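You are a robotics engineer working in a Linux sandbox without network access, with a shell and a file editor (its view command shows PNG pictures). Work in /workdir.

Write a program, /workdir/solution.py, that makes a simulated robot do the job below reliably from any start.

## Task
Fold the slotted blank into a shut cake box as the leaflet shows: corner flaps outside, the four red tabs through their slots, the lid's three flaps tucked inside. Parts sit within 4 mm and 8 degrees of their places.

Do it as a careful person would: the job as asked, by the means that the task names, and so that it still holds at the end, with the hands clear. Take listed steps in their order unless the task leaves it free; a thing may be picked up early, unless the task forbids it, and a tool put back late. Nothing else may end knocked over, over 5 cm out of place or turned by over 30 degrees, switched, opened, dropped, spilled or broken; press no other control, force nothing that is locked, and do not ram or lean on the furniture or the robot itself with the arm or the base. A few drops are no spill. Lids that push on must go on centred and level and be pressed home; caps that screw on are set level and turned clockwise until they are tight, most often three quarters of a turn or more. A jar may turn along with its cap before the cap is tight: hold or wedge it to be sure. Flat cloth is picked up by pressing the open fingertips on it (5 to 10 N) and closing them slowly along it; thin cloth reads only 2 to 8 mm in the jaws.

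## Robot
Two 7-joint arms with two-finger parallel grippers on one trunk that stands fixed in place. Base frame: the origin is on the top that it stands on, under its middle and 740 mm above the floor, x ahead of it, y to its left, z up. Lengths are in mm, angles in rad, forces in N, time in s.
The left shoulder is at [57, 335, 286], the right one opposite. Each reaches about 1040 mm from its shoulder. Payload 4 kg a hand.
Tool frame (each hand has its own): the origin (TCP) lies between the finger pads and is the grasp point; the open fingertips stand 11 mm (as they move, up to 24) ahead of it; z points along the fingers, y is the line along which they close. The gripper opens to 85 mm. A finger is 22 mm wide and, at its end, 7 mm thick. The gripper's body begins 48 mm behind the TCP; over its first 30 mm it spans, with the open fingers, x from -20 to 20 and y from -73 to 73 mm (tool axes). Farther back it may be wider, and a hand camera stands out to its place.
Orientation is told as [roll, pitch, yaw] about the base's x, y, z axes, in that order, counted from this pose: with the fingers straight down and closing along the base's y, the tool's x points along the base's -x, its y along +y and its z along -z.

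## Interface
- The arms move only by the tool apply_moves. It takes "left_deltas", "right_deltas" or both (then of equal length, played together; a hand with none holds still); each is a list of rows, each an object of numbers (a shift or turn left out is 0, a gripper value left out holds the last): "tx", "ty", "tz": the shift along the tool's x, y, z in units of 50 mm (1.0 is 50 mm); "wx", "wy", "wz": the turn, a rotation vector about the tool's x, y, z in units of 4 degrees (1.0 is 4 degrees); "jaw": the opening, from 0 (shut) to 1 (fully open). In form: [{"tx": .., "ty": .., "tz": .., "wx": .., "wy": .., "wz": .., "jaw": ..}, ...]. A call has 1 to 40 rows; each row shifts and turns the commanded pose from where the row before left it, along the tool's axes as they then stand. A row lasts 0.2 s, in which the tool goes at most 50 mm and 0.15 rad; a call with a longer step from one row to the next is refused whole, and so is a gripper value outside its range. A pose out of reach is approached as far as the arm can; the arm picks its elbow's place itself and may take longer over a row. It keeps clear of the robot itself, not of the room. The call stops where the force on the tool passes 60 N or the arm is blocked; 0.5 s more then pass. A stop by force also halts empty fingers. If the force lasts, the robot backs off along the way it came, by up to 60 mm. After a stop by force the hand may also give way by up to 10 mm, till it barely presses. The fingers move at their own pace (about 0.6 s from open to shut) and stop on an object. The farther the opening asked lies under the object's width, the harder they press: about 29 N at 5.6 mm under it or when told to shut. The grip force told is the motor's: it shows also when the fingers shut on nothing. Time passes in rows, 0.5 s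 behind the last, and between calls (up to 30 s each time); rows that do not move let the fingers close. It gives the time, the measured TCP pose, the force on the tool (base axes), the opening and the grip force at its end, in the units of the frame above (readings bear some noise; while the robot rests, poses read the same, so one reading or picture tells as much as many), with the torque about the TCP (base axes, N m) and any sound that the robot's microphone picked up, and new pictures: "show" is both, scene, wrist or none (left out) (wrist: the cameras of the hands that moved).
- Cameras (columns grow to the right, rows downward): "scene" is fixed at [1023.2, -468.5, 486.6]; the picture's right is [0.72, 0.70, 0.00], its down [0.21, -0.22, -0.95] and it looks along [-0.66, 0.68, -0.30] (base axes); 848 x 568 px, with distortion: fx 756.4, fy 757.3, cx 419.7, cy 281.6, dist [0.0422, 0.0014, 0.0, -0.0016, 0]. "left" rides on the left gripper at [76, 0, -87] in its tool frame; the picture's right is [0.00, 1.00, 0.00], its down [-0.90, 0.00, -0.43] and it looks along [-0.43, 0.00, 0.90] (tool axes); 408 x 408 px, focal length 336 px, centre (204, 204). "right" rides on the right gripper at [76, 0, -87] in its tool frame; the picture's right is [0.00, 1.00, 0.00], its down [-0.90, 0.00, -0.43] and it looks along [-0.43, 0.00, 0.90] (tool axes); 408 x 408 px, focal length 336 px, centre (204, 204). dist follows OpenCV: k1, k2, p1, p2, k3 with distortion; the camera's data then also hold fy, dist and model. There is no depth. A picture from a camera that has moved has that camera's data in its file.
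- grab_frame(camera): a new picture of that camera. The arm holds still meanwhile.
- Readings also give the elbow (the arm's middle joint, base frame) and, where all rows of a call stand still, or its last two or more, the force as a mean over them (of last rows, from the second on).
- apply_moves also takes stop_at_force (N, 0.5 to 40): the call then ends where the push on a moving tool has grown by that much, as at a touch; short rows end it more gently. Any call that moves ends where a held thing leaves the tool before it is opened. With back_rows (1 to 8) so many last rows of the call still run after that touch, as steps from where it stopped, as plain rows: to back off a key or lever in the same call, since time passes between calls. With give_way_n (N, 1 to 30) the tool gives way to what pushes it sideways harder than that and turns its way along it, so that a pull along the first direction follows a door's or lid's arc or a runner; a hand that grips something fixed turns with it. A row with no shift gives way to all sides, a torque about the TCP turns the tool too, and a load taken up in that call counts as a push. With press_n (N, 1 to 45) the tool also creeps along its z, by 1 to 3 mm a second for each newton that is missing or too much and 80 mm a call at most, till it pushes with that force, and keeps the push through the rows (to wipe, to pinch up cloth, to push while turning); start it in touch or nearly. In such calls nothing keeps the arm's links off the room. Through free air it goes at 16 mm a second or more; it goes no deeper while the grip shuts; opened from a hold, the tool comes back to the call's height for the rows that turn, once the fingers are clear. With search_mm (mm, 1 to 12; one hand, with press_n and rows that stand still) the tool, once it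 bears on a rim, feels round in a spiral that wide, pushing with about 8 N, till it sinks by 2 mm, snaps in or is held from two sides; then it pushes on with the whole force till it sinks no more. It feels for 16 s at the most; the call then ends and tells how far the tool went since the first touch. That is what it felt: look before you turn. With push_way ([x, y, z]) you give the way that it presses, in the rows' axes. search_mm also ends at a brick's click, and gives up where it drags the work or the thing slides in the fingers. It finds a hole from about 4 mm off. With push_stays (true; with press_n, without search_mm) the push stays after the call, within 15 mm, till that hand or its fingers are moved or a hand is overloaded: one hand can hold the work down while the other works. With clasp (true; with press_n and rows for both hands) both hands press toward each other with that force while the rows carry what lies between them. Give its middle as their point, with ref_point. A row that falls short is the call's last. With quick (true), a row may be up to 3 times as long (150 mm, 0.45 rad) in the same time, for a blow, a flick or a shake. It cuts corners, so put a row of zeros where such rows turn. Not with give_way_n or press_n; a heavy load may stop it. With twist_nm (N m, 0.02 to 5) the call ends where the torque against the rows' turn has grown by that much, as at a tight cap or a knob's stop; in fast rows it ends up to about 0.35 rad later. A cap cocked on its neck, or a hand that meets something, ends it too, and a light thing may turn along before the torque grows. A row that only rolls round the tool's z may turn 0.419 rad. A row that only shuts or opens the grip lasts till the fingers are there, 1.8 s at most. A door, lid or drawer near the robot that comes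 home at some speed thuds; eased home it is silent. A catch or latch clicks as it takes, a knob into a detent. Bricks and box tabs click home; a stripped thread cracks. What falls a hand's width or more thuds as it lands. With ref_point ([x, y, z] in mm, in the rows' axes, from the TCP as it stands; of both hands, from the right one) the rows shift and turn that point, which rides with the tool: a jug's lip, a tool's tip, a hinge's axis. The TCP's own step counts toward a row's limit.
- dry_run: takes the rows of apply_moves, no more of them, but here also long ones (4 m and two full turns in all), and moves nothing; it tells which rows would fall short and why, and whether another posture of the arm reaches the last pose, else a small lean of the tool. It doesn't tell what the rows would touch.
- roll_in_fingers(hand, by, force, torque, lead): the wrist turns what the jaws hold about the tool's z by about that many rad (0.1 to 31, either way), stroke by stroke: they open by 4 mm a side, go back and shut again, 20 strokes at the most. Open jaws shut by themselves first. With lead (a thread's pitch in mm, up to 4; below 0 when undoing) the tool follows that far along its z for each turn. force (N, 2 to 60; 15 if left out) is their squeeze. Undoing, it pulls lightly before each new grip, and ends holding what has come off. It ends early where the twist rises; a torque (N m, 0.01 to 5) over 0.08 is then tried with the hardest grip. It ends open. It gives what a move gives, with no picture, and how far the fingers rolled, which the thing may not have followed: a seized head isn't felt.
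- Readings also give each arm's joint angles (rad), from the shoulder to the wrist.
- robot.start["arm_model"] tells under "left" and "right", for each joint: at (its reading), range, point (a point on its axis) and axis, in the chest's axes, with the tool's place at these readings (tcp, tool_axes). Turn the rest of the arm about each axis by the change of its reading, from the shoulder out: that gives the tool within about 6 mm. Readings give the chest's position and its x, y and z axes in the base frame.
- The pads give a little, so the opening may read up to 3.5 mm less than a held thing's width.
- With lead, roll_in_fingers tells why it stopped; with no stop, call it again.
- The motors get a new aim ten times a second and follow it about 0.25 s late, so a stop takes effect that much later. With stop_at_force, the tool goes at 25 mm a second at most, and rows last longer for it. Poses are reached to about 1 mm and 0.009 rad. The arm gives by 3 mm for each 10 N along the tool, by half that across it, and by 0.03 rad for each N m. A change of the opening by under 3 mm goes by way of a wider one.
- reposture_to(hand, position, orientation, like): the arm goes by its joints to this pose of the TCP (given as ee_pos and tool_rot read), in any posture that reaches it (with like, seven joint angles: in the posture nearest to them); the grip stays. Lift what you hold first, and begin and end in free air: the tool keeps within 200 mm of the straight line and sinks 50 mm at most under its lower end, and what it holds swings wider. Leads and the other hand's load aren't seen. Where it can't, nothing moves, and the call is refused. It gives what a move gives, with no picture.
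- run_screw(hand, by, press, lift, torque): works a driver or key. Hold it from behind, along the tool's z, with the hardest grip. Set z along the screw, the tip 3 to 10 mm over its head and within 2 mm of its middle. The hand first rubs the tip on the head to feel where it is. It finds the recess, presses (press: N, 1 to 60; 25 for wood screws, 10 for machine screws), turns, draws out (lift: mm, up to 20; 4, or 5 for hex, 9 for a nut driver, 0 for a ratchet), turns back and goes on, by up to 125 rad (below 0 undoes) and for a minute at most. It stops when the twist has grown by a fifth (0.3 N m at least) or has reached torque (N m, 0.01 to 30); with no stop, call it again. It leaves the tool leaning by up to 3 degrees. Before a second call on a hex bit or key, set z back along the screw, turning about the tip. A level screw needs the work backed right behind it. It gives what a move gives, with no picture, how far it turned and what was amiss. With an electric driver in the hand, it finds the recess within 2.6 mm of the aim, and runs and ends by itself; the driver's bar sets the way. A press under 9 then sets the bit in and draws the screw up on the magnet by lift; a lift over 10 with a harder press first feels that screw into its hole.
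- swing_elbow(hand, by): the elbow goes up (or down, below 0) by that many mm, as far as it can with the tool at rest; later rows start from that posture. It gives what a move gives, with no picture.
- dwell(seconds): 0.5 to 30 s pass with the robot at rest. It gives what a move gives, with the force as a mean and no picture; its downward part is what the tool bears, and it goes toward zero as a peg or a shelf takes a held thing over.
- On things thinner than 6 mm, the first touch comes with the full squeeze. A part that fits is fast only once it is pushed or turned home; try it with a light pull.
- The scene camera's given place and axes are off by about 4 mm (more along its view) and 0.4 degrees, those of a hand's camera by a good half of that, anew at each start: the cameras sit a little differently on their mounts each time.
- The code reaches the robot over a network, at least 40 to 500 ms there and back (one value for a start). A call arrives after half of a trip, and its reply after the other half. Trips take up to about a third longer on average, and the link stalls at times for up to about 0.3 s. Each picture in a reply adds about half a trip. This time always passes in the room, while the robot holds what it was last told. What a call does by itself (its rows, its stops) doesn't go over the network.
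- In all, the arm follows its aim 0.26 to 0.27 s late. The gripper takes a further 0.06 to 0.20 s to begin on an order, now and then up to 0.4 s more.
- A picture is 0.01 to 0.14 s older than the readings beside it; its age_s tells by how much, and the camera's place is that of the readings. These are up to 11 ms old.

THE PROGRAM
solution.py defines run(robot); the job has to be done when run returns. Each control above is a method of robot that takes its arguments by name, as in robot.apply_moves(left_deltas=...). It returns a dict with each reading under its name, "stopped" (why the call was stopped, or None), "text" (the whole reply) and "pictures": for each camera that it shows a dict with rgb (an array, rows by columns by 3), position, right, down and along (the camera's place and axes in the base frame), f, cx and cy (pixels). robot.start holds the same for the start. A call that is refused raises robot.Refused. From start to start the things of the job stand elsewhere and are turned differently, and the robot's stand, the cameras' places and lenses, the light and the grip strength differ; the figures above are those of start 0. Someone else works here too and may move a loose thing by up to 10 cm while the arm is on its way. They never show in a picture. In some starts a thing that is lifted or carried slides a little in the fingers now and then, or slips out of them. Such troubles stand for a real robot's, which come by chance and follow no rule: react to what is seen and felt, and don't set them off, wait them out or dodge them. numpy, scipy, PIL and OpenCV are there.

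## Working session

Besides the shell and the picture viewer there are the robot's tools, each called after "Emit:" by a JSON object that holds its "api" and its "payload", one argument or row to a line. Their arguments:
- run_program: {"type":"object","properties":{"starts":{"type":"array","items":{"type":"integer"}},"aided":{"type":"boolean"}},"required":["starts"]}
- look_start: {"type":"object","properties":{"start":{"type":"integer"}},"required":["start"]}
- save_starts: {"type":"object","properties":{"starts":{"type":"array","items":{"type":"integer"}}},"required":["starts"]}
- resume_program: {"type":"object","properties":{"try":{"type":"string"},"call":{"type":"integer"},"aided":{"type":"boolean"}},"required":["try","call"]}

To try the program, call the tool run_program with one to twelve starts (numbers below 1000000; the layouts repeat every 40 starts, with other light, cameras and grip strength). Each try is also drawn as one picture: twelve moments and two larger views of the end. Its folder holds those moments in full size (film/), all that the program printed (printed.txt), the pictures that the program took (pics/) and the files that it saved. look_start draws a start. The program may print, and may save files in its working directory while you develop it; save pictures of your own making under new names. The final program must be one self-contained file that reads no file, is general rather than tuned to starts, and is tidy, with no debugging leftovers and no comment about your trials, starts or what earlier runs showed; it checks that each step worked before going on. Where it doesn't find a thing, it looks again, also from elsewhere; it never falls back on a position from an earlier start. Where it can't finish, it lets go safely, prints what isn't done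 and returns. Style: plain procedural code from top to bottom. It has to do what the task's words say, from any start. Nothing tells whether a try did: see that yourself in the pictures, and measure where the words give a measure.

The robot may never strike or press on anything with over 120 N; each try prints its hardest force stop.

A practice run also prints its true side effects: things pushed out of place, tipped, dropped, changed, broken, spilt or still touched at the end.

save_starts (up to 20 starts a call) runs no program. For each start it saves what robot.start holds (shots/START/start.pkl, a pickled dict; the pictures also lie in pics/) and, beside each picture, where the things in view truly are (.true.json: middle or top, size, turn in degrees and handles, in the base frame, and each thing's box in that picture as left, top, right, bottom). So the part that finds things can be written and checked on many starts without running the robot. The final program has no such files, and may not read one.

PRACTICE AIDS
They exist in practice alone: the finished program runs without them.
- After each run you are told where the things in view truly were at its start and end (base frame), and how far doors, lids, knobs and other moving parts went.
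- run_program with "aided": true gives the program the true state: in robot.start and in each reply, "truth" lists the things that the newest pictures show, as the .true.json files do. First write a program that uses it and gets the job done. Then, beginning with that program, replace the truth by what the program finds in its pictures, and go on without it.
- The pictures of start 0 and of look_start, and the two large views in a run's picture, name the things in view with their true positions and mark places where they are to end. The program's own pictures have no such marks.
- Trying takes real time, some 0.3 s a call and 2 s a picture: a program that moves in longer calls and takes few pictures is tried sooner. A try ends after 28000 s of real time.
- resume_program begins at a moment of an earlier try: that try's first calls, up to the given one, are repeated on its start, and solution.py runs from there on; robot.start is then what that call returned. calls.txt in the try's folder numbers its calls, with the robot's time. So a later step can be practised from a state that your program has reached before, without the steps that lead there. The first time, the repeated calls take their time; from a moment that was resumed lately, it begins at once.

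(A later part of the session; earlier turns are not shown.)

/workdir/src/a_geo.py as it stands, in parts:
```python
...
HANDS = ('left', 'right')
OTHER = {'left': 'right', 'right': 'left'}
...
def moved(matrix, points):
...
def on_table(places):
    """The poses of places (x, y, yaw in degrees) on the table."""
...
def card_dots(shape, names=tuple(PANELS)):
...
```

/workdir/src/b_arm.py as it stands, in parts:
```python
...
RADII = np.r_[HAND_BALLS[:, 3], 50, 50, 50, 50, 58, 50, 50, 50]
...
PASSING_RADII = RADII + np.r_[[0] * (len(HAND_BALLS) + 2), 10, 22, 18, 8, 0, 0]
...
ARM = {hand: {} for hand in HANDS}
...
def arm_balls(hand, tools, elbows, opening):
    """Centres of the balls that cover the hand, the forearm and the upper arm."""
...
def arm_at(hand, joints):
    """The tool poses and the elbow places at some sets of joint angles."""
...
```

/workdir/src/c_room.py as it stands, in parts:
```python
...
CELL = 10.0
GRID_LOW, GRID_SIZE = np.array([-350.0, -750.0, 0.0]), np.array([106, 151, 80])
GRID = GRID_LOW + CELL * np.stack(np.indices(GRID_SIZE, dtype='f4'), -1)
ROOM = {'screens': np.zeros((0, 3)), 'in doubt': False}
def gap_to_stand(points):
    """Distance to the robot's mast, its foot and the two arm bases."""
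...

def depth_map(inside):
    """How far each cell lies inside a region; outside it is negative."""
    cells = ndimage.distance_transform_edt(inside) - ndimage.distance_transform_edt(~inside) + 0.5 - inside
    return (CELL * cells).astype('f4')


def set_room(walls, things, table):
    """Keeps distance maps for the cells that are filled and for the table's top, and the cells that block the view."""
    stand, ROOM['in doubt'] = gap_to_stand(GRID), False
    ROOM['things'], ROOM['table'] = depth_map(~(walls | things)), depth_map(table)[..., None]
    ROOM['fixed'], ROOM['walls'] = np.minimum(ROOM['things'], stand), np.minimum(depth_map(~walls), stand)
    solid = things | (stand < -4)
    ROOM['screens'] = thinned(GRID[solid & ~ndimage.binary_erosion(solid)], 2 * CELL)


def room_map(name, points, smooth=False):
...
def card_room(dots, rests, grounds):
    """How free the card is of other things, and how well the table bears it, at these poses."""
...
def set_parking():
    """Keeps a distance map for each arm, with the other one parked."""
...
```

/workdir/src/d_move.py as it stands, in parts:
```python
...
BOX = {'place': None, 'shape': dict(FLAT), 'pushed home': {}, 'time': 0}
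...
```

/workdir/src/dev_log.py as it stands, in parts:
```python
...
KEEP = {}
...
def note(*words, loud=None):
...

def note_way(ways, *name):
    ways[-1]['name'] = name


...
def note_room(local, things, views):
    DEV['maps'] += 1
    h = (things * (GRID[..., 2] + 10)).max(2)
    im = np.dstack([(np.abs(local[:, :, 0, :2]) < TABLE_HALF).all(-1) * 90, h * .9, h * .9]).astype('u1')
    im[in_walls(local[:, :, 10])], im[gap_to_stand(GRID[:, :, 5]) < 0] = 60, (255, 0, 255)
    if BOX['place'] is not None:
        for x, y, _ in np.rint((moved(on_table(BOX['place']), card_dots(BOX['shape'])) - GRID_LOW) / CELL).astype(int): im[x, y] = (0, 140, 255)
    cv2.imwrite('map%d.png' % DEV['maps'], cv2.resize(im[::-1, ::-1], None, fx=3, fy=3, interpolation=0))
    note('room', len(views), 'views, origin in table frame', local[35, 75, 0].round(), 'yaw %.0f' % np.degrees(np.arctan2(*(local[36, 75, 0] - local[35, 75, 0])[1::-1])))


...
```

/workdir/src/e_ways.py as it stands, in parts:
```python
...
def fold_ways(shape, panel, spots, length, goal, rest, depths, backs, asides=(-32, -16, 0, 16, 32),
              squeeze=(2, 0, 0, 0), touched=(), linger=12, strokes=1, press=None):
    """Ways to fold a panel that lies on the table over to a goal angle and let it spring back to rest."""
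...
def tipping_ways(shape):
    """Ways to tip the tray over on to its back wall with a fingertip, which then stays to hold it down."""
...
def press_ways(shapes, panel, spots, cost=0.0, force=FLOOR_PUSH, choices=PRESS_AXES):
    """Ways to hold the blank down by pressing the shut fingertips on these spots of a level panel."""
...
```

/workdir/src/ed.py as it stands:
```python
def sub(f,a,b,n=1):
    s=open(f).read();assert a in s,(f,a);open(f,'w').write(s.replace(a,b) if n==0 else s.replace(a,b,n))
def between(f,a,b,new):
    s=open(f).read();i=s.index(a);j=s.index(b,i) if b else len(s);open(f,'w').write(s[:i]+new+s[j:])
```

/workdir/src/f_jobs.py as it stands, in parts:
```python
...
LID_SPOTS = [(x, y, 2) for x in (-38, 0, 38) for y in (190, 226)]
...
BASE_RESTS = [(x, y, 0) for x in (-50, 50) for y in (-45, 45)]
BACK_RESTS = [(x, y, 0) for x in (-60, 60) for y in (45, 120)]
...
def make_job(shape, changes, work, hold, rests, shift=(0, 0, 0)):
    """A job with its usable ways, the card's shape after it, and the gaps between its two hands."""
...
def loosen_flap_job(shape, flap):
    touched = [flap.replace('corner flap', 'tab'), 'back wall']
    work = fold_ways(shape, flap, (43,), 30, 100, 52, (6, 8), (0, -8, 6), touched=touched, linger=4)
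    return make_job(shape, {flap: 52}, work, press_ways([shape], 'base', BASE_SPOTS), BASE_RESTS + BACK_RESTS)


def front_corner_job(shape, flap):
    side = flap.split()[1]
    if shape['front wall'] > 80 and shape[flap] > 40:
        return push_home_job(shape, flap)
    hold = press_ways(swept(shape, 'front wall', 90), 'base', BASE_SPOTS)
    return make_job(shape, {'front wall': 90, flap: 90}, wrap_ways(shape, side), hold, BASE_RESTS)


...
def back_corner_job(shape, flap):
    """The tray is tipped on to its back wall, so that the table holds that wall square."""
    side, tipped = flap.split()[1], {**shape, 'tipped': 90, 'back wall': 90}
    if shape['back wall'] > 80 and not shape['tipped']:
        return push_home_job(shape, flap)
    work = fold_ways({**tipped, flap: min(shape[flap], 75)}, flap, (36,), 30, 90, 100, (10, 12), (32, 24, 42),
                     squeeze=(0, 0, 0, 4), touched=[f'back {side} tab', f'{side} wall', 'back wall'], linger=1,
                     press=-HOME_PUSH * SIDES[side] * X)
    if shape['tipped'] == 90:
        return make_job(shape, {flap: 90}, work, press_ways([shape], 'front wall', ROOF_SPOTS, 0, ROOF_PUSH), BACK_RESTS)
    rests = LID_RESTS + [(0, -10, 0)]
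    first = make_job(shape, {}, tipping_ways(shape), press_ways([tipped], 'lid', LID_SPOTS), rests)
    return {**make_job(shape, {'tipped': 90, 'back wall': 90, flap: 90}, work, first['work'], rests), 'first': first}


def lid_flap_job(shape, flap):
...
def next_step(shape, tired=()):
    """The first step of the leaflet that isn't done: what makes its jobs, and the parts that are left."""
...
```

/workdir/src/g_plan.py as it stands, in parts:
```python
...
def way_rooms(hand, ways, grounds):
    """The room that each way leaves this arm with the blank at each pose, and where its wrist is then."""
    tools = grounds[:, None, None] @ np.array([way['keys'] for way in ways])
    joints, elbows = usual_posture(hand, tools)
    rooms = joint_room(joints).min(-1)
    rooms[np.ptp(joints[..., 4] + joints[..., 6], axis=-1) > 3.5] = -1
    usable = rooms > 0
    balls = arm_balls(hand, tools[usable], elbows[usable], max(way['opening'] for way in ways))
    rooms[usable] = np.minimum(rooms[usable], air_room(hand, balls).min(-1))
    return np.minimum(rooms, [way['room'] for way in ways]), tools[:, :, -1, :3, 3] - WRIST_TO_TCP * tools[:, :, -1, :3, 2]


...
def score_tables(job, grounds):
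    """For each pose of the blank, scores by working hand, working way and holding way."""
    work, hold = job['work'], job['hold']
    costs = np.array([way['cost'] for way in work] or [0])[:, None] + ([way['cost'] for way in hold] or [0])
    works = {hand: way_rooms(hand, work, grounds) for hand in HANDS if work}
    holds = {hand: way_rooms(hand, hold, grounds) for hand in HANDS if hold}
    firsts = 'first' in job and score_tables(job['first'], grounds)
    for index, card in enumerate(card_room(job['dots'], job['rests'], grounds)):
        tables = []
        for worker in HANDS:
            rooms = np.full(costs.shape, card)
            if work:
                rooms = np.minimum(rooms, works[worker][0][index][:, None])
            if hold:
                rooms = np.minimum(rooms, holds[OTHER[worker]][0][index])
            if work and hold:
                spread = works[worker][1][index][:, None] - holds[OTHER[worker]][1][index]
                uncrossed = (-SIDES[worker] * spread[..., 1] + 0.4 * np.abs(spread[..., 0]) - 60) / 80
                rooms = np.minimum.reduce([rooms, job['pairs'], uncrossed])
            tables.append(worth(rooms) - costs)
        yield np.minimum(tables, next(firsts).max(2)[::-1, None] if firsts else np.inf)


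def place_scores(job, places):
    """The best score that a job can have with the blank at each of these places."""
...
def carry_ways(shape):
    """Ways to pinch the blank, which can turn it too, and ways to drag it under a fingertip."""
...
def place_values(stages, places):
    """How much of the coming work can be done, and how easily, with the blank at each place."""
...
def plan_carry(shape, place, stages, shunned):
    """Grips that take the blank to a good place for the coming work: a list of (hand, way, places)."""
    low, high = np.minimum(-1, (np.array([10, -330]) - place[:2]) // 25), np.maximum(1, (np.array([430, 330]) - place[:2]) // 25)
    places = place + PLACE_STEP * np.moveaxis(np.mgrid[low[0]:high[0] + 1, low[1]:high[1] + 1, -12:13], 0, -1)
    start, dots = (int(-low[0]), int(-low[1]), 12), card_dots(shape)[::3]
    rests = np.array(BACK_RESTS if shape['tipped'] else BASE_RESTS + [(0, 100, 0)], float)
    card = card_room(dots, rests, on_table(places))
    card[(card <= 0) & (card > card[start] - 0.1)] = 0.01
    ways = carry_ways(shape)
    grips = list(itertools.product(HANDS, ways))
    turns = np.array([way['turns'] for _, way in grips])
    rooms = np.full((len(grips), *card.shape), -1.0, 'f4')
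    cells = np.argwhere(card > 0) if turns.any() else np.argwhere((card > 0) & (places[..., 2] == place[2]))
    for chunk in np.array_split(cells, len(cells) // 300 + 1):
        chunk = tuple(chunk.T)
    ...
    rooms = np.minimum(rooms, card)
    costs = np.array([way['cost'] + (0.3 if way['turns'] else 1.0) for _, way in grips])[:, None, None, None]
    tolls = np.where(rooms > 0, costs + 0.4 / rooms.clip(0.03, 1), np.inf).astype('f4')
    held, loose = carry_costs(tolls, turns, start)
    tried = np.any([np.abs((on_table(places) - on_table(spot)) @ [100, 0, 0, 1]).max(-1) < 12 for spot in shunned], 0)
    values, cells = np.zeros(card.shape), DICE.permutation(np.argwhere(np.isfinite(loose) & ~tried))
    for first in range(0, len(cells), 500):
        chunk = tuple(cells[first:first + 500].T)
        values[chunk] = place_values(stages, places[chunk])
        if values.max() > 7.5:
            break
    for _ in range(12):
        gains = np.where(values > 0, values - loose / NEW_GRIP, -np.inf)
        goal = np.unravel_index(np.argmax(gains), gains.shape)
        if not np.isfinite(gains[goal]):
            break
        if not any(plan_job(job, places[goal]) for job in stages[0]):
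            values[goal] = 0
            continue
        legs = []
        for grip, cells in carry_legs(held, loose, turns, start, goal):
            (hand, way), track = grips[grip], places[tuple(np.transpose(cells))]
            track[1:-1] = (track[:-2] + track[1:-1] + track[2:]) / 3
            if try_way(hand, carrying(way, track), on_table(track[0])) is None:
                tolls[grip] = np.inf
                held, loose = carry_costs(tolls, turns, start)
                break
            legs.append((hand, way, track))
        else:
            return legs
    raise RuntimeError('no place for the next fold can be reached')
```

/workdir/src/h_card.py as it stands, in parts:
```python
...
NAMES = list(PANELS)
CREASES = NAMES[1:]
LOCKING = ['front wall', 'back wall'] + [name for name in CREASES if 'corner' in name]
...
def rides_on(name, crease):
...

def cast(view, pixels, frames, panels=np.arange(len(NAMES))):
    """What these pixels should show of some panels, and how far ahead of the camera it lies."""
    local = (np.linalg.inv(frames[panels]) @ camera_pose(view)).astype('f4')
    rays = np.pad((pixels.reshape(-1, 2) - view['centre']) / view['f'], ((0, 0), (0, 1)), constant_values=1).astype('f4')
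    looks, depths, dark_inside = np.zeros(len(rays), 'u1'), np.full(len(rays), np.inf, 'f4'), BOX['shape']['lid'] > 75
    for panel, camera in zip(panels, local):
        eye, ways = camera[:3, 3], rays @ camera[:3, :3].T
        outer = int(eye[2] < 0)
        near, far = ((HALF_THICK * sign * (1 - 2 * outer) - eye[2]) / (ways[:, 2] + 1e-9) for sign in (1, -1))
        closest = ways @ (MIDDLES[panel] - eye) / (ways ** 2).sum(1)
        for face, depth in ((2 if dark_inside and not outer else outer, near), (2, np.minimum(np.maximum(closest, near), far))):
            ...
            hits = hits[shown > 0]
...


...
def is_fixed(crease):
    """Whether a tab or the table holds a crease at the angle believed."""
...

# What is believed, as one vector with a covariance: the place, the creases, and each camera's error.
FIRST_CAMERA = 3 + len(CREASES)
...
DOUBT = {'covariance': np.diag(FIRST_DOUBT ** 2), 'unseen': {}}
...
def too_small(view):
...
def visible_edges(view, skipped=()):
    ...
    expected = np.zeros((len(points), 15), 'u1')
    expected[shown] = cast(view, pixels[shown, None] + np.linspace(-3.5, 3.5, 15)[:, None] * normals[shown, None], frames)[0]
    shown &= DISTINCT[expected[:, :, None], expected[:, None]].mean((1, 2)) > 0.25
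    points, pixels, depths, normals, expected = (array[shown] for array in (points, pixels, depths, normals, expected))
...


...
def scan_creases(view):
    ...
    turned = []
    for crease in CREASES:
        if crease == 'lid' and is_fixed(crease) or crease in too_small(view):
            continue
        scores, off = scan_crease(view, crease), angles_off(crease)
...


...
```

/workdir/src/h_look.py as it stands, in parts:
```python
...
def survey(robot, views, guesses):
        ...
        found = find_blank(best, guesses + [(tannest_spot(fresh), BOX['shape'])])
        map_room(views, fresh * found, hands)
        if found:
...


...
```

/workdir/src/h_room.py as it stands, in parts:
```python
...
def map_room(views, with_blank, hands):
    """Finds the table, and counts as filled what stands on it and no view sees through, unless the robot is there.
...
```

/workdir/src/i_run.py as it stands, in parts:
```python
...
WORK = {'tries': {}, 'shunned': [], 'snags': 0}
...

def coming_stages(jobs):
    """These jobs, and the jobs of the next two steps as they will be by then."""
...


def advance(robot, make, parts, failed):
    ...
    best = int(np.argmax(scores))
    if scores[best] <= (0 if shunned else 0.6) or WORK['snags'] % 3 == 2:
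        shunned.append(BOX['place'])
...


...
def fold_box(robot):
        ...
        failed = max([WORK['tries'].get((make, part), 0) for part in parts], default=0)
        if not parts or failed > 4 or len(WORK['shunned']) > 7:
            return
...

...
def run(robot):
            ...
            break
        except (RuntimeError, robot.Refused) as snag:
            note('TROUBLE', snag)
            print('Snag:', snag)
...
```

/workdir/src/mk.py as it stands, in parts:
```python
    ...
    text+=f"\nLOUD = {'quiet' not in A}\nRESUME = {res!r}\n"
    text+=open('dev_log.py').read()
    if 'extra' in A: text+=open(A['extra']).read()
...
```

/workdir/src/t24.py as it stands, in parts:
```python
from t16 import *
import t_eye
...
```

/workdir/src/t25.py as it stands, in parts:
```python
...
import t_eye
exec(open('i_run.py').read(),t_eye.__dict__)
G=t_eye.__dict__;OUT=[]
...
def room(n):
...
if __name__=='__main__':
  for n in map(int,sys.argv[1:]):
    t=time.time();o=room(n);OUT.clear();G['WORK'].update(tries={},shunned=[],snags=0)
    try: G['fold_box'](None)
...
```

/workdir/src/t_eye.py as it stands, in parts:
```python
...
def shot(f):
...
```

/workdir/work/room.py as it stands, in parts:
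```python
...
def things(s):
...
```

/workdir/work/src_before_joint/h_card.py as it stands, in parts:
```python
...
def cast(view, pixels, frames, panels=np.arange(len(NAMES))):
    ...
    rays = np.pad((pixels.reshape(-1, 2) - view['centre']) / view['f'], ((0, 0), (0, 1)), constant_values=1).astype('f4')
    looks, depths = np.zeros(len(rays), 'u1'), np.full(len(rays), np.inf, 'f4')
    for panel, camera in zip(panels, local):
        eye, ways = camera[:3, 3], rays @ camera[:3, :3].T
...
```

```bash
cd /workdir/src; sed -i "s/m=re.search(r' %s(-?\\\\d+)'%cur\[1\],l)/m=re.search(r' %s(-?\\\\d+)'%re.escape(cur[1]),l)/" t26.py; python t26.py 36
cat > t27.py <<'E'
from t_eye import *
def show(hand,j,other):
    j=np.array([j],float);o=np.array([other],float)
    t,e=arm_at(hand,j);b=arm_balls(hand,t,e,30)[0];to,eo=arm_at(OTHER[hand],o);bo=arm_balls(OTHER[hand],to,eo,30)[0]
    g=gap_to_stand(b)-RADII;i=g.argmin();d=np.linalg.norm(b[:,None]-bo,axis=-1)-PASSING_RADII[:,None]-PASSING_RADII;k=np.unravel_index(d.argmin(),d.shape)
    print(hand,'tcp',t[0,:3,3].round(),'z',t[0,:3,2].round(1),'elbow',e[0].round(),'wrist',b[17].round(),'stand',i,b[i].round(),'%.0f'%g[i],'other',k[0],k[1],'%.0f'%d[k],b[k[0]].round(),bo[k[1]].round())
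P=[0.19,0.23,0.02,1.64,-0.08,1.68,-0.04]
for j in ([-1.28,-0.81,-2.28,1.48,-0.64,1.15,-0.89],[-1.32,-0.82,-2.17,1.42,-0.68,1.26,-0.4],[-1.3,-0.81,-2.23,1.45,-0.66,1.21,-1.04],[-1.29,-0.8,-2.2,1.41,-0.66,1.26,-1.03],[-1.3,-0.8,-2.16,1.38,-0.66,1.31,-1.88],[-1.32,-0.85,-2.33,1.32,-0.63,0.91,0.03],[-1.37,-0.88,-2.23,1.4,-0.66,1.04,0.34],
  [0.47,-1.16,-1.56,1.83,0.36,0.96,0.57],[0.52,-1.16,-1.5,1.97,0.36,1.2,0.63],[-0.66,-0.49,-1.43,0.83,0.,1.64,0.16],[-0.47,-0.49,-1.32,0.74,0.09,1.67,0.18],[-0.49,-0.61,-1.18,1.04,-0.09,1.45,0.3],[0.3,-0.47,-1.16,1.56,0.86,1.58,-0.47],[1.17,-1.12,-1.5,1.65,0.56,1.26,-2.93]): show('left',j,P)
for j in ([2.21,-0.44,-0.56,1.66,-0.5,-0.19,-2.13],[1.63,-0.77,0.03,1.96,-0.94,0.02,-2.26],[1.63,-0.51,-0.4,1.54,-0.44,0.,-1.63],[1.47,-0.51,-0.33,1.55,-0.68,0.04,-1.33]): show('right',j,[-1.36,-0.78,-2.18,1.63,-1.04,1.26,-1.05])
E
python t27.py; sed -n 112,122p ../runs/045_start76/calls.txt | cut -c1-300
```

```text
tab_job 84 bad: []
    ok: {'-10 -32': 4, '-10 -16': 4, '0 0': 25, '-10 16': 2, '-10 0': 1, '0 -16': 13, '0 32': 11, '0 16': 14, '0 -32': 6, '-10 32': 4}
loosen_flap_job 46 bad: [('43 6 32 1', 8, 'blcf', '04543'), ('43 6 32 -1', 8, 'blcf', '04543'), ('43 6 32 1', 8, 'blcf', '04543'), ('43 6 32 1', 10, 'blcf', '04543'), ('43 6 32 -1', 31, 'blcf', '04543')]
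    ok: {'0 0': 12, '-8 -32': 1, '6 0': 8, '-8 0': 5, '6 16': 2, '0 16': 8, '-8 16': 1, '-8 32': 1, '0 32': 3}
side_wall_job 40 bad: []
    ok: {'20 0': 4, '0 0': 11, '0 16': 4, '0 -16': 2, '10 0': 4, '-10 16': 3, '20 16': 2, '0 -32': 3, '10 16': 1, '0 32': 2, '10 -16': 1, '20 32': 2, '20 -32': 1}
front_corner_job 49 bad: [('0 12 -1', 89, 'frcf', '03728'), ('0 34 -1', 87, 'frcf', '03733'), ('15 16 -1', 88, 'frcf', '04211'), ('0 24 1', 86, 'frcf', '04228'), ('0 34 1', 87, 'flcf', '04548')]
    ok: {'0 12': 2, '10 12': 3, '0 0': 15, '15 16': 1, '15 0': 2, '10 0': 5, '10 24': 2, '25 0': 2, '25 -16': 2, '25 16': 1, '15 -16': 4, '25 -32': 1, '10 34': 2, '35 -32': 1, '20 12': 1}
back_corner_job 39 bad: [('36 32 -16 1', 89, 'blcf', '04214')]
    ok: {'32 0': 8, '42 0': 2, '32 32': 10, '42 16': 2, '32 16': 3, '42 -32': 2, '32 -16': 4, '24 0': 1, '25 16': 1, '25 -16': 1, '42 32': 4}
lid_flap_jobT 18 bad: []
    ok: {'-8 32': 4, '-8 0': 4, '-8 -32': 1, '0 -32': 3, '0 32': 5, '0 0': 1}
lid_flap_job 35 bad: [('62 20 16 1', 90, 'rdf', '03728')]
    ok: {'20 16': 5, '10 32': 1, '10 16': 5, '-10 16': 8, '0 32': 3, '0 16': 9, '20 32': 1, '-10 32': 2}
lid_job 10 bad: [('0 25 0 1', 49, 'l', '04576')]
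    ok: {'25 32': 2, '35 32': 1, '25 -16': 4, '25 16': 2}
left tcp [ 156. -184.  138.] z [ 0.  0. -1.] elbow [-27.  38. 576.] wrist [ 154. -185.  443.] stand 22 [-27.  38. 576.] 25 other 17 25 43 [ 154. -185.  443.] [ 103. -322.  474.]
left tcp [ 196. -180.  167.] z [ 0.  0. -1.] elbow [-16.  32. 573.] wrist [ 194. -181.  472.] stand 25 [ 25. 193. 418.] 33 other 10 1 31 [ 269. -211.  266.] [ 319. -243.  309.]
left tcp [ 173. -182.  154.] z [-0.  0. -1.] elbow [-22.  36. 576.] wrist [ 174. -183.  459.] stand 22 [-22.  36. 576.] 30 other 17 25 50 [ 174. -183.  459.] [ 103. -322.  474.]
left tcp [ 171. -188.  173.] z [-0. -0. -1.] elbow [-24.  40. 579.] wrist [ 172. -187.  478.] stand 22 [-24.  40. 579.] 30 other 17 25 46 [ 172. -187.  478.] [ 103. -322.  474.]
left tcp [ 184. -184.  188.] z [ 0.  0. -1.] elbow [-21.  39. 579.] wrist [ 183. -186.  493.] stand 22 [-21.  39. 579.] 33 other 17 24 51 [ 183. -186.  493.] [ 120. -318.  548.]
left tcp [ 198. -304.  163.] z [ 0.2 -0.3 -1. ] elbow [-18.  24. 563.] wrist [ 147. -223.  453.] stand 6 [ 153. -310.  222.] 9 other 17 25 4 [ 147. -223.  453.] [ 103. -322.  474.]
left tcp [ 249. -222.  137.] z [ 0.1 -0.1 -1. ] elbow [ -5.  12. 554.] wrist [ 204. -196.  437.] stand 22 [ -5.  12. 554.] 36 other 14 1 15 [ 265. -244.  322.] [ 319. -243.  309.]
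left tcp [-147.  -29.  398.] z [ 0.7 -0.7 -0.1] elbow [-284.  505.  454.] wrist [-352.  196.  424.] stand 0 [-133.  -30.  384.] 33 other 1 25 316 [-145.  -45.  410.] [ 103. -322.  474.]
left tcp [-42.  66. 400.] z [ 0.9 -0.5 -0.1] elbow [-275.  522.  454.] wrist [-310.  209.  423.] stand 5 [-77.  62. 425.] 18 other 1 25 340 [-35.  50. 411.] [ 103. -322.  474.]
left tcp [214. -83. 658.] z [ 0.7 -0.2 -0.6] elbow [-96. 209. 657.] wrist [ -9. -17. 857.] stand 25 [-12. 274. 456.] 71 other 10 22 89 [ 160. -128.  764.] [ 154. -312.  695.]
left tcp [165. -63. 721.] z [ 0.8 -0.3 -0.5] elbow [-117.  240.  657.] wrist [-76.  27. 884.] stand 17 [-76.  27. 884.] 58 other 10 22 147 [ 95. -99. 820.] [ 154. -312.  695.]
left tcp [203. -86. 646.] z [ 0.8 -0.3 -0.6] elbow [-153.  217.  631.] wrist [-37.  -9. 818.] stand 19 [-85.  82. 744.] 47 other 10 22 82 [ 133. -130.  741.] [ 154. -312.  695.]
left tcp [196.  85. 638.] z [ 1.   0.  -0.3] elbow [-122.  386.  661.] wrist [-97.  78. 720.] stand 17 [-97.  78. 720.] 25 other 10 22 228 [117.  20. 712.] [ 154. -312.  695.]
left tcp [-304.  225.  512.] z [ 0.2 -1.   0.1] elbow [-88. 679. 469.] wrist [-362.  523.  479.] stand 25 [ -8. 490. 370.] 64 other 1 25 607 [-298.  212.  498.] [ 103. -322.  474.]
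right tcp [-371. -262.  893.] z [-0.8  0.4  0.4] elbow [ 167. -474.  666.] wrist [-121. -369.  756.] stand 25 [ 109. -396.  461.] 76 other 25 17 188 [ 109. -396.  461.] [ 224. -126.  441.]
right tcp [ 55. -42. 816.] z [-0.   0.9  0.4] elbow [  77. -622.  588.] wrist [  69. -326.  706.] stand 25 [  68. -465.  425.] 40 other 10 21 84 [  52. -105.  706.] [ 44.   7. 557.]
right tcp [-199.  -58.  950.] z [-0.4  0.8  0.5] elbow [  72. -535.  653.] wrist [ -67. -291.  805.] stand 0 [-212.  -45.  942.] 13 other 13 22 226 [ -93. -157.  832.] [ -2.  41. 585.]
right tcp [-118.   -5.  943.] z [-0.3  0.9  0.4] elbow [  39. -534.  653.] wrist [ -37. -265.  806.] stand 4 [-120.  -21.  903.] 51 other 13 22 196 [ -33. -128.  831.] [ -2.  41. 585.]
112 439.5 s reposture_to
113 441.1 s apply_moves
114 442.2 s apply_moves
115 445.0 s reposture_to
116 447.9 s reposture_to
117 448.0 s grab_frame
118 455.8 s reposture_to
119 457.9 s reposture_to
120 459.0 s apply_moves
121 461.6 s apply_moves
122 462.7 s apply_moves
```

```bash
cd /workdir/src; grep -h "route" ../runs/045_start4[37]/log.txt ../runs/045_start76/log.txt | awk '{print $1,$4,$5,$6}' | tr '\n' ';'; echo; cat > t28.py <<'E'
from t_eye import *
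def show(tag):
    for hand in HANDS:
        j=ARM[hand]['joints'][None];o=ARM[OTHER[hand]]['joints'][None]
        t,e=arm_at(hand,j);b=arm_balls(hand,t,e,30)[0];to,eo=arm_at(OTHER[hand],o);bo=arm_balls(OTHER[hand],to,eo,30)[0]
        g=gap_to_stand(b)-RADII;i=g.argmin();d=np.linalg.norm(b[:,None]-bo,axis=-1)-PASSING_RADII[:,None]-PASSING_RADII;k=np.unravel_index(d.argmin(),d.shape)
        print(tag,hand,j[0].round(2),'tcp',t[0,:3,3].round(),'elbow',e[0].round(),'stand',i,b[i].round(),'%.0f'%g[i],'other',k[0],k[1],'%.0f'%d[k])
if __name__=='__main__':
  for a in sys.argv[2:]:
    for f in sorted(glob.glob(f'../runs/{sys.argv[1]}/shot_{a}_*.pkl')): shot(f);show(f[-14:])
E
python t28.py 045_start76 125 '12[6-9]' ; python t28.py 045_start43 '15[0-9]' '36[0-9]' | grep left; sed -n 123,130p ../runs/045_start76/calls.txt
```

```text
133 left 22 21;169 left 30 29;176 left 21 20;180 left 21 20;201 left 27 26;210 left 26 25;212 left 25 24;229 right 5 4;237 right 5 5;247 left 21 20;282 left 27 26;313 right 6 7;324 right 5 4;333 left 27 26;374 left 24 23;252 left 5 4;349 right 5 6;352 right 19 18;357 right 18 17;
t_125_left.pkl left [-1.27 -0.76 -2.37  1.53 -0.57  1.09 -2.74] tcp [ 133. -177.  135.] elbow [-25.  53. 591.] stand 22 [-25.  53. 591.] 38 other 17 25 60
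t_125_left.pkl right [-0.07  0.61 -0.07  2.42 -0.35  0.39 -1.8 ] tcp [ 256. -281.   23.] elbow [ 302. -348.  630.] stand 25 [ 171. -338.  444.] 59 other 25 17 60
t_155_left.pkl left [-0.52 -0.84 -2.29  1.83  0.06  0.66 -0.02] tcp [   6. -138.  116.] elbow [-210.  174.  568.] stand 18 [-170.  -15.  406.] 19 other 14 25 251
t_155_left.pkl right [ 0.17  0.23  0.    1.64 -0.07  1.68 -0.04] tcp [ 325. -261.  320.] elbow [ 155. -313.  695.] stand 25 [ 103. -322.  474.] 89 other 25 14 251
t_360_left.pkl left [-0.64 -0.95 -2.37  1.47  0.03  0.87  0.  ] tcp [ -42. -220.  117.] elbow [-214.  125.  531.] stand 20 [-211.   18.  465.] 44 other 14 25 250
t_360_left.pkl right [ 0.18  0.23  0.    1.64 -0.07  1.68 -0.05] tcp [ 325. -261.  320.] elbow [ 155. -313.  695.] stand 25 [ 104. -322.  474.] 89 other 25 14 250
_367_right.pkl left [-0.76 -1.1  -2.4   1.51 -0.03  0.65  0.03] tcp [  13. -245.   29.] elbow [-212.   71.  475.] stand 1 [  31. -254.   29.] 22 other 7 0 139
123 463.7 s apply_moves
124 475.6 s reposture_to
125 476.7 s apply_moves
126 481.5 s apply_moves
127 482.6 s apply_moves
128 485.3 s apply_moves
129 496.0 s reposture_to
130 498.5 s reposture_to
```

```bash
cd /workdir/runs; for d in 03[3-9]* 04*; do n=$(ls $d/state_*.z 2>/dev/null | head -1); [ -n "$n" ] && echo -n "$n "; done; echo; cat ../src/x_survey.py
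```

```text
035_start0/state_020.z 035_start1/state_025.z 035_start28/state_027.z 036_start0/state_020.z 036_start33/state_022.z 036_start9/state_023.z 037_start0/state_020.z 037_start1/state_022.z 037_start28/state_021.z 037_start33/state_022.z 037_start9/state_024.z 039_start1/state_022.z 039_start10/state_020.z 039_start14/state_020.z 039_start28/state_021.z 039_start5/state_019.z 042_start11/state_020.z 042_start14/state_020.z 042_start28/state_021.z 042_start6/state_021.z 045_start42/state_024.z 045_start43/state_022.z 045_start47/state_019.z 045_start48/state_019.z 045_start53/state_022.z 045_start76/state_024.z 


def fold_box(robot):
    checkpoint(robot)
    for hand in HANDS:
        calibrate(robot, hand)
    take_stock(robot, [])
    checkpoint(robot)
```

```bash
cd /workdir/src; python - <<'E'
from ed import *
# 1 dark inside only for edges
sub('h_card.py','''def cast(view, pixels, frames, panels=np.arange(len(NAMES))):''','''def cast(view, pixels, frames, panels=np.arange(len(NAMES)), dark_inside=False):''')
sub('h_card.py','''    looks, depths, dark_inside = np.zeros(len(rays), 'u1'), np.full(len(rays), np.inf, 'f4'), BOX['shape']['lid'] > 75
''','''    looks, depths = np.zeros(len(rays), 'u1'), np.full(len(rays), np.inf, 'f4')
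''')
sub('h_card.py','''    expected[shown] = cast(view, pixels[shown, None] + np.linspace(-3.5, 3.5, 15)[:, None] * normals[shown, None], frames)[0]
''','''    across = pixels[shown, None] + np.linspace(-3.5, 3.5, 15)[:, None] * normals[shown, None]
    expected[shown] = cast(view, across, frames, dark_inside=BOX['shape']['lid'] > 75)[0]
''')
# 3
sub('h_card.py','''        if crease == 'lid' and is_fixed(crease) or crease in too_small(view):
''','''        if crease == 'lid' and is_fixed(crease) or is_locked(crease) or crease in too_small(view):
''')
sub('h_card.py','''# What is believed, as one''','''def is_locked(crease):
    """Whether a crease is that of a wall which was seen standing, with both of its corner flaps home."""
    return crease not in DOUBT['unseen'] and sum(BOX['shape'][name] == 90 for name in LOCKING if rides_on(name, crease)) == 3


# What is believed, as one''')
# 2
sub('h_look.py','map_room(views, fresh * found, hands)','map_room(views, fresh if found else [], hands)')
sub('i_run.py','except (RuntimeError, robot.Refused) as snag:\n            note(\'TROUBLE\', snag)','except Exception as snag:\n            note(\'TROUBLE\', snag)\n            note_error(snag)')
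sub('dev_log.py','def note_way(','''def note_error(snag):
    if not isinstance(snag, RuntimeError): note('Error', traceback.format_exc()[-900:], loud=True)


def note_way(''')
# 4
sub('f_jobs.py',"if shape['front wall'] > 80 and shape[flap] > 40:","if shape['front wall'] > 80 and max(shape[flap], shape['lid']) > 40:")
# 5
sub('c_room.py',"np.array([106, 151, 80])","np.array([106, 161, 90])")
sub('c_room.py',"np.array([-350.0, -750.0, 0.0])","np.array([-350.0, -800.0, 0.0])")
sub('c_room.py','''def depth_map(inside):''','''def gap_to_bounds(points):
    """Distance to where the arms don't go: off the map, close to the mast, or behind it."""
    x, y, z = points[..., 0], points[..., 1], points[..., 2]
    mast = np.hypot(np.maximum(x + 0.27 * np.maximum(z - 110, 0), 0), y) - np.interp(z, [200, 400, 520], [22, 30, 54])
    return np.minimum.reduce([mast.astype('f4'), x + 370, 820 - np.abs(y), 910 - z])


def depth_map(inside):''')
sub('c_room.py','''    stand, ROOM['in doubt'] = gap_to_stand(GRID), False
''','''    stand, ROOM['in doubt'] = gap_to_stand(GRID), False
    bounds = np.minimum(stand, gap_to_bounds(GRID))
''')
sub('c_room.py',"np.minimum(ROOM['things'], stand), np.minimum(depth_map(~walls), stand)","np.minimum(ROOM['things'], bounds), np.minimum(depth_map(~walls), bounds)")
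# 6
sub('f_jobs.py','''    work = fold_ways(shape, flap, (43,), 30, 100, 52, (6, 8), (0, -8, 6), touched=touched, linger=4)
''','''    work = [way for spot, backs, asides in ((43, (0, -8, 6), (-16, 0)), (41, (0, -8, 6), (16,)), (43, (0, -8), (-32,)), (39, (0, -8), (32,)))
            for way in fold_ways(shape, flap, (spot,), 30, 100, 52, (6, 8), backs, asides, touched=touched, linger=4)]
''')
# 7
sub('i_run.py',"or WORK['snags'] % 3 == 2:","or WORK['snags'] % 3 == 2 or failed in (2, 4) and not shunned:")
sub('i_run.py',"failed > 4 or","failed > 6 or")
sub('dev_log.py',"local[35, 75, 0].round(), 'yaw %.0f' % np.degrees(np.arctan2(*(local[36, 75, 0] - local[35, 75, 0])","local[35, 80, 0].round(), 'yaw %.0f' % np.degrees(np.arctan2(*(local[36, 80, 0] - local[35, 80, 0])")
open('t16.py','w').write('''from t_eye import *
def load(d,c=None):
    f=sorted(glob.glob(f'../runs/{d}/state_*.z'))[0] if c is None else f'../runs/{d}/state_{c:03d}.z'
    for name,value in pickle.loads(zlib.decompress(open(f,'rb').read())).items():
        globals().setdefault(name,{}).update(value)
    ROOM['bare']=KEEP['bare'];table=KEEP['room'][2];old=table.shape[1]==151;size=(106,151,80) if old else tuple(GRID_SIZE)
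    maps=[np.unpackbits(b)[:np.prod(size)].reshape(size).astype(bool) for b in KEEP['room'][:2]]
    if old: maps=[np.pad(m,((0,0),(5,5),(0,10)),'edge') for m in maps];table=np.pad(table,((0,0),(5,5)),'edge')
    BOX.setdefault('pushed home',{});set_room(*maps,table);set_parking()
''')
sub('t25.py',"from t_eye import *","from t16 import *")
sub('t25.py',"  for n in map(int,sys.argv[1:]):\n    t=time.time();o=room(n);","  for n in sys.argv[1:]:\n    t=time.time();o=(load(n),BOX['place'])[1] if '_' in n else room(int(n));")
E
export OMP_NUM_THREADS=1; (timeout 560 python t25.py 045_start43 045_start47 045_start76 042_start14 037_start9 039_start1 > ../work/t25a.txt 2>&1 &) ; timeout 560 python t25.py 042_start6 045_start48 045_start53 037_start0 042_start28 037_start33 > ../work/t25b.txt 2>&1; sleep 45; cat ../work/t25a.txt ../work/t25b.txt
```

```text
045_start43 [ 231. -322.  221.] L carries 10 ~ (81,-172,-139|2s) W1.1 > > (231,-347,86|5s) W1.0 t1.1 t1.1 t1.0 > (106,-172,71|5s) t1.1 o1.2 > (181,-147,11|5s) o1.1 > > (81,-172,86|8s) F1.1 > > (156,-97,-154|8s) F1.1 > (131,-147,146|7s) B0.9 B1.0 FAIL no place for the next fold can be reached 79s
045_start47 [ 214. -290.   49.] L carries 10 W1.1 > (214,-240,79|6s) W1.2 t1.1 t1.1 t0.6 > > (114,-140,-71|8s) t1.3 o1.3 o1.2 > > (239,-190,-161|6s) F1.2 > (214,-115,139|7s) F0.9 > (214,-240,19|7s) B1.2 > (389,-140,79|5s) B1.2 D1.0 D0.9 > (239,-240,-11|6s) D1.1 > (214,-290,19|4s) S1.2 L1.3 89s
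045_start76 [ 189. -235.  176.] L carries 7 W1.1 > (264,-285,101|6s) W1.0 t1.2 t1.1 t1.1 t1.1 o1.1 > (264,-260,-154|5s) o1.2 > (264,-260,-139|5s) F0.9 > (189,-85,131|6s) F1.2 B1.2 > > (64,-260,-79|8s) B1.3 D1.2 D1.2 D1.2 > (239,-335,11|4s) S1.2 L1.2 66s
042_start14 [ 53. 131. 175.]  carries 16 ~ (128,131,175|3s) W1.1 > (128,-119,-5|4s) W1.1 t1.0 > (78,-169,-80|5s) t1.4 t1.2 > (103,-144,-35|3s) t1.3 > (53,-144,-80|4s) o1.3 o1.2 > > (103,-119,130|3s) F1.1 > > (128,-169,-5|3s) F1.2 > > (128,-144,175|4s) B0.9 > > (3,-294,-20|6s) B1.3 D1.1 D1.0 > > (103,306,175|3s) D1.1 > (28,106,-65|3s) S0.6 L0.6 86s
042_start6 [ 249. -323.  246.] L carries 4 W1.1 W1.1 t1.2 t1.1 t1.1 t0.9 o1.2 o1.1 > (274,-298,-159|6s) F1.1 > (299,-173,156|7s) F1.4 B1.2 > (24,-173,-69|8s) B1.4 D1.3 D1.2 D1.1 > (249,-248,-174|5s) S1.2 L1.4 56s
045_start48 [101. 179. 334.]  carries 5 W1.0 > (151,179,-131|8s) W1.2 t1.3 t1.3 t1.3 t1.2 o0.8 o0.7 > (226,179,94|7s) F1.3 F1.2 B1.3 > (201,-96,4|6s) B1.5 D1.3 D1.3 > (176,-71,-176|5s) D1.2 > (201,-71,-176|4s) S1.2 L1.0 63s
045_start53 [132. -26.  79.]  carries 2 W0.9 W0.8 t1.0 t1.0 t1.0 t0.8 o0.8 > (182,-26,19|6s) o1.3 F1.3 F0.8 B1.1 > (32,-101,-116|6s) B1.4 D1.1 D1.0 D0.7 S1.2 L0.9 39s
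037_start0 [117. 182. 341.]  carries 3 W1.0 W0.7 t1.1 > (167,132,-139|8s) t1.4 t1.3 t1.3 o1.4 o1.4 F0.7 > (242,157,86|7s) F1.2 B1.1 B1.1 D1.0 > (42,82,-64|5s) D1.3 D1.2 S1.2 L1.0 46s
042_start28 [   8. -147.  331.]  carries 7 W0.9 > (183,153,-14|6s) W1.3 t1.2 t1.1 > (233,278,151|6s) t1.4 t1.1 o1.4 o1.0 F1.0 > > (108,128,-14|5s) F1.1 B0.9 > (83,203,-74|4s) B1.4 D0.9 D0.7 > (58,178,-119|3s) D1.2 > (208,203,166|3s) S0.9 L1.2 56s
037_start33 [198. -57. 163.]  carries 3 ~ (298,218,163|5s) W1.4 W1.3 t1.5 t1.5 t1.3 t1.2 o1.5 o1.5 F1.4 > (173,168,-77|9s) F1.1 B1.3 B1.3 D1.3 D1.2 D0.9 > (273,143,-17|4s) S1.3 L1.5 48s
```

```bash
cd /workdir/src; cat ../work/t25a.txt | tail -2; cat > t29.py <<'E'
from t25 import *
def picture(places=(),shape=None,size=5):
    th=(ROOM['things']<0);h=(th*(GRID[...,2]+10)*(GRID[...,2]<290)).max(2);im=np.dstack([(ROOM['table'][...,0]>0)*90+0*h,h*.8,h*.8]).astype('u1');im[(gap_to_stand(GRID[:,:,5])<0)]=(255,0,255)
    im=cv2.resize(im[::-1,::-1],None,fx=size,fy=size,interpolation=0).copy()
    P=lambda p:[int((160.5-(p[1]+800)/10)*size),int((105.5-(p[0]+350)/10)*size)]
    for pl,col in places:
        for p in moved(on_table(pl),card_dots(shape or BOX['shape'])[::2]): cv2.circle(im,P(p),1,col,-1)
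    return im,P
if __name__=='__main__':
    load('045_start43');sh=dict(BOX['shape']);sh.update({n:90 for n in LOCKING+['left wall','right wall','tipped']});sh.update({n:84 for n in CREASES if 'tab' in n});BOX['shape']=sh;BOX['place']=np.array([131,-147,146.])
    places=np.moveaxis(np.mgrid[10:431:25,-380:331:25,0:360:15],0,-1).reshape(-1,3).astype(float)
    im,P=picture([(BOX['place'],(0,140,255))])
    for t in things(3).values():
        if 'leaflet' in t['name']: cv2.polylines(im,[np.array([P(p) for p in moved(on_table([*t['centre'][:2],t['yaw']]),[(210,98,0),(210,-98,0),(-210,-98,0),(-210,98,0)])])],True,(0,0,255))
    card=card_room(card_dots(sh)[::3],np.array(BACK_RESTS,float),on_table(places));print('card ok',(card>0).sum())
    for f in ('left dust flap','right dust flap','tuck flap'):
        j=lid_flap_job(sh,f);c=card_room(j['dots'],j['rests'],on_table(places));s=place_scores(j,places);print(f,(c>0).sum(),(s>0).sum(),places[np.argsort(-s)[:6]].astype(int).tolist(),np.sort(s)[::-1][:6].round(1))
    cv2.imwrite('../work/v.png',im)
E
python t29.py
```

```text
042_start14 [ 53. 131. 175.]  carries 16 ~ (128,131,175|3s) W1.1 > (128,-119,-5|4s) W1.1 t1.0 > (78,-169,-80|5s) t1.4 t1.2 > (103,-144,-35|3s) t1.3 > (53,-144,-80|4s) o1.3 o1.2 > > (103,-119,130|3s) F1.1 > > (128,-169,-5|3s) F1.2 > > (128,-144,175|4s) B0.9 > > (3,-294,-20|6s) B1.3 D1.1 D1.0 > > (103,306,175|3s) D1.1 > (28,106,-65|3s) S0.6 L0.6 86s
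037_start9 [ 185. -228.  172.] L carries 2 W1.1 > (285,-328,172|6s) W1.1 t1.2 t1.1 t1.1 t0.9 o1.1 o1.1 F0.9 F0.9 > (210,-253,-158|7s) B0.8 B0.9 D1.0 D1.0 D1.0 S0.8 L1.4 36s
card ok 2566
left dust flap 2012 200 [[10, -205, 285], [60, -305, 45], [35, -305, 45], [85, -280, 45], [85, -155, 90], [110, -205, 75]] [1.2 1.1 1.1 1.1 1.1 1.1]
right dust flap 1958 217 [[10, -180, 285], [285, -305, 45], [10, -205, 285], [10, -155, 285], [335, -280, 60], [335, -305, 60]] [1.1 1.1 1.1 1.  1.  1. ]
tuck flap 2481 1227 [[160, -30, 195], [60, -80, 135], [210, -205, 15], [185, -230, 0], [210, -230, 15], [210, -180, 15]] [1.2 1.2 1.2 1.1 1.1 1.1]
```

View /workdir/work/v.png

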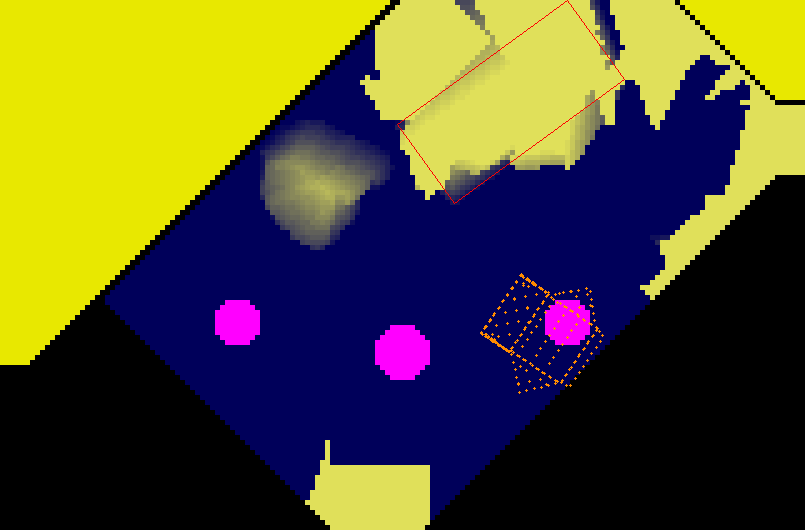

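```bash
cd /workdir/src; cat > t30.py <<'E'
from t29 import *
import t_eye
load('045_start43');sh=dict(BOX['shape']);sh.update({n:90 for n in LOCKING+['left wall','right wall','tipped']});sh.update({n:84 for n in CREASES if 'tab' in n});BOX['shape']=sh;BOX['place']=np.array([131,-147,146.])
src=open('g_plan.py').read().replace("    for _ in range(12):\n","    print('reach',np.isfinite(loose).sum(),'valued',(values>0).sum(),'card start',card[start],'grips at start',[(g[0],g[1]['name'],round(float(r),2)) for g,r in zip(grips,rooms[(slice(None),*start)]) if r>0])\n    for _ in range(12):\n").replace("            values[goal] = 0\n","            print('noplan',places[goal]);values[goal] = 0\n").replace("                tolls[grip] = np.inf\n","                print('noway',hand,way['name'],track[0],track[-1]);tolls[grip] = np.inf\n")
exec(src,t_eye.__dict__)
make,parts=next_step(sh);jobs=[make(dict(sh),p) for p in parts]
try: print([(h,w['name'],t[0],t[-1]) for h,w,t in t_eye.plan_carry(sh,BOX['place'],G['coming_stages'](jobs),[BOX['place']])])
except RuntimeError as e: print(e)
E
python t30.py
```

```text
reach 1 valued 0 card start 0.4035965087586097 grips at start []
no place for the next fold can be reached
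```

```bash
cd /workdir/src; python - <<'E'
from ed import *
sub('g_plan.py','''    rooms[np.ptp(joints[..., 4] + joints[..., 6], axis=-1) > 3.5] = -1
''','''    rooms[np.ptp(joints[..., 4] + joints[..., 6], axis=-1) > 3.5] = -1
    bearing = np.array([way['press'] is not None and way['press'][2] < 0 for way in ways])
    rooms[bearing & (room_map('table', tools[:, :, -1, :3] @ [0, 0, 24, 1]) < 8)] = -1
''')
sub('g_plan.py','''    for index, card in enumerate(card_room(job['dots'], job['rests'], grounds)):
''','''    cards = card_room(job['dots'], job['rests'], grounds)
    if 'exits' in job:
        cards = np.minimum(cards, 2 * np.max([way_rooms(hand, job['exits'], grounds)[0] for hand in HANDS], (0, 2)))
    for index, card in enumerate(cards):
''')
sub('f_jobs.py','''    first = make_job(shape, {}, tipping_ways(shape), press_ways([tipped], 'lid', LID_SPOTS), rests)
    return {**make_job(shape, {'tipped': 90, 'back wall': 90, flap: 90}, work, first['work'], rests), 'first': first}''',
'''    first = make_job(shape, {}, tipping_ways(shape), press_ways([tipped], 'lid', LID_SPOTS), rests)
    return {**make_job(shape, {'tipped': 90, 'back wall': 90, flap: 90}, work, first['work'], rests),
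            'first': first, 'exits': [way for way in carry_ways(tipped) if way['turns']]}''')
sub('f_jobs.py','''so that the table holds that wall square."""''','''so that the table holds that wall square.
    That is only done where a hand can take the tipped tray away again."""''')
sub('g_plan.py','''    rests = np.array(BACK_RESTS if shape['tipped'] else BASE_RESTS + [(0, 100, 0)], float)
''','''    rests = np.array([(x, y, 0.0) for x in (-30, 30) for y in ((70, 135) if shape['tipped'] else (-20, 100))])
''')
sub('g_plan.py','''        values[chunk] = place_values(stages, places[chunk])
        if values.max() > 7.5:''','''        clear = gap_to_stand(moved(on_table(places[chunk]), dots)).min(-1)
        values[chunk] = place_values(stages, places[chunk]) * np.interp(clear, [-40, 40], [0.8, 1])
        if values.max() > 7.5:''')
E
export OMP_NUM_THREADS=1; (timeout 570 python t25.py 045_start43 14 045_start43 042_start14 045_start47  > ../work/t25a.txt 2>&1 &) ; timeout 560 python t25.py 045_start43 039_start14 042_start6 045_start76 15 045_start53 > ../work/t25b.txt 2>&1; sleep 30; cat ../work/t25a.txt ../work/t25b.txt
```

```text
045_start43 [ 231. -322.  221.] L carries 10 ~ (131,-147,-139|3s) W1.1 > ~ (81,-197,71|10s) W1.0 t1.1 t1.1 > (6,-197,116|5s) t1.1 t1.0 o1.1 o0.8 > (81,-172,86|4s) F1.1 > > (206,-222,-154|5s) F1.2 > (181,-147,161|12s) B1.0 B0.8 D0.8 > (6,-147,-79|6s) D1.1 D1.0 > (181,-122,-169|4s) S0.9 L1.3 88s
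14 [ -56. -208.  -90.]  carries 14 ~ (103,180,175|2s) W0.8 > (103,155,-35|3s) W1.2 t0.9 > (78,180,-95|4s) t1.3 t1.1 > (103,155,-155|2s) t1.2 > (78,155,-170|2s) o1.1 > (103,-145,25|2s) o0.9 > (103,-120,40|2s) F0.9 > (103,180,160|2s) F1.0 > (128,180,160|2s) B0.9 > (28,180,-95|4s) B1.2 > (103,305,175|4s) D1.0 D1.0 > > > (78,-320,-5|2s) D1.1 FAIL no place for the next fold can be reached 81s
045_start43 [ 231. -322.  221.] L carries 14 ~ (131,-147,-139|2s) W1.1 > > (231,-322,86|5s) W1.0 t1.1 t1.1 t1.1 > (106,-172,71|3s) t1.1 o1.2 > (31,-197,101|4s) o1.2 > (81,-172,86|4s) F1.1 > > (206,-222,-154|5s) F1.2 > (181,-147,161|10s) B1.0 B0.8 D0.8 > > (181,-222,71|5s) D1.1 > > (6,-147,-79|7s) D1.1 > (181,-122,-169|4s) S0.9 L1.3 90s
042_start14 [ 53. 131. 175.]  carries 13 ~ (128,131,175|3s) W1.1 > (103,131,-35|4s) W1.2 t0.8 > (53,181,-95|6s) t1.3 t1.1 > (103,131,85|5s) t1.2 > (53,181,-95|4s) o1.3 o1.1 > (128,156,-170|2s) F0.9 > > (128,131,10|6s) F1.1 B1.0 > > (28,306,-155|3s) B1.3 D1.1 D0.9 > > (28,-294,-20|2s) D1.1 > (28,-119,-110|3s) S0.6 L0.6 81s
045_start47 [ 214. -290.   49.] L carries 9 W1.1 > (214,-240,79|6s) W1.2 t1.1 t1.1 t0.6 > (189,-65,-161|11s) t1.4 o1.4 > (214,-190,-146|4s) o1.2 F1.2 > (264,-90,169|6s) F1.2 > (214,-265,34|9s) B1.1 > (389,-165,79|6s) B1.4 D1.0 > (364,-240,64|7s) D1.2 > (64,-290,49|4s) D1.1 > (214,-240,19|3s) S0.8 L1.2 94s
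045_start43 [ 231. -322.  221.] L carries 10 ~ (131,-147,-139|3s) W1.1 > ~ (81,-197,71|10s) W1.0 t1.1 t1.1 > (6,-197,116|6s) t1.1 t1.0 o1.1 o0.8 > (81,-172,86|4s) F1.1 > > (206,-222,-154|5s) F1.2 > (181,-147,161|12s) B1.0 B0.8 D0.8 > (6,-147,-79|6s) D1.1 D1.0 > (181,-122,-169|4s) S0.9 L1.3 90s
039_start14 [ 53. 131. 175.]  carries 13 ~ (128,131,175|2s) W1.1 > (103,131,-35|4s) W1.2 t0.8 > (53,181,-95|5s) t1.3 t1.1 > (103,131,85|4s) t1.2 > (28,181,-95|4s) o1.3 o1.1 > (128,156,-170|2s) F0.9 > > (128,131,10|6s) F1.1 B1.0 > (53,131,-95|4s) B1.3 > (78,-319,-5|5s) D1.1 D1.1 > > (103,306,175|4s) D1.1 > (28,-144,-110|2s) S1.0 L0.9 87s
042_start6 [ 249. -323.  246.] L carries 4 W1.1 W1.1 t1.2 t1.1 t1.1 t0.9 o1.2 o1.1 > (274,-298,-159|7s) F1.1 > (249,-323,21|8s) F1.2 B1.1 > (174,-348,-54|7s) B1.0 D1.0 D1.0 D0.7 > (324,-298,36|5s) S1.3 L1.3 56s
045_start76 [ 189. -235.  176.] L carries 7 W1.1 > > (314,-310,146|6s) W1.2 t1.2 t1.1 t0.9 t0.9 o1.1 > (239,-185,-154|6s) o1.2 > (239,-235,-169|6s) F1.1 > (239,15,161|8s) F1.3 B1.1 > (39,-185,-64|8s) B1.1 D1.2 D1.2 D1.0 > (289,-285,26|5s) S1.1 L1.3 74s
15 [ -96. -160.  -90.]  carries 10 ~ (119,179,60|1s) W0.7 > (144,129,-150|5s) W1.2 t1.2 t0.8 > (94,179,-90|3s) t1.4 t1.2 o1.3 o1.2 > (144,154,-30|4s) F1.3 F1.2 > (144,129,0|5s) B1.1 > > (69,304,-165|4s) B1.4 D1.1 D1.1 > > (144,-296,0|2s) D1.2 > (44,-146,-105|2s) S1.2 L0.9 62s
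045_start53 [132. -26.  79.]  carries 4 W0.9 W0.8 t1.0 t1.0 t1.0 t0.8 o0.8 > (207,174,4|5s) o1.3 F1.3 F1.1 B1.2 > (182,99,-176|6s) B1.5 D1.3 D1.3 > (207,-326,4|4s) D1.2 > (132,-101,-146|3s) S1.2 L0.7 44s
```

```bash
cd /workdir/src; python mk.py
```

```text
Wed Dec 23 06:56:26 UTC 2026
2262 lines
```

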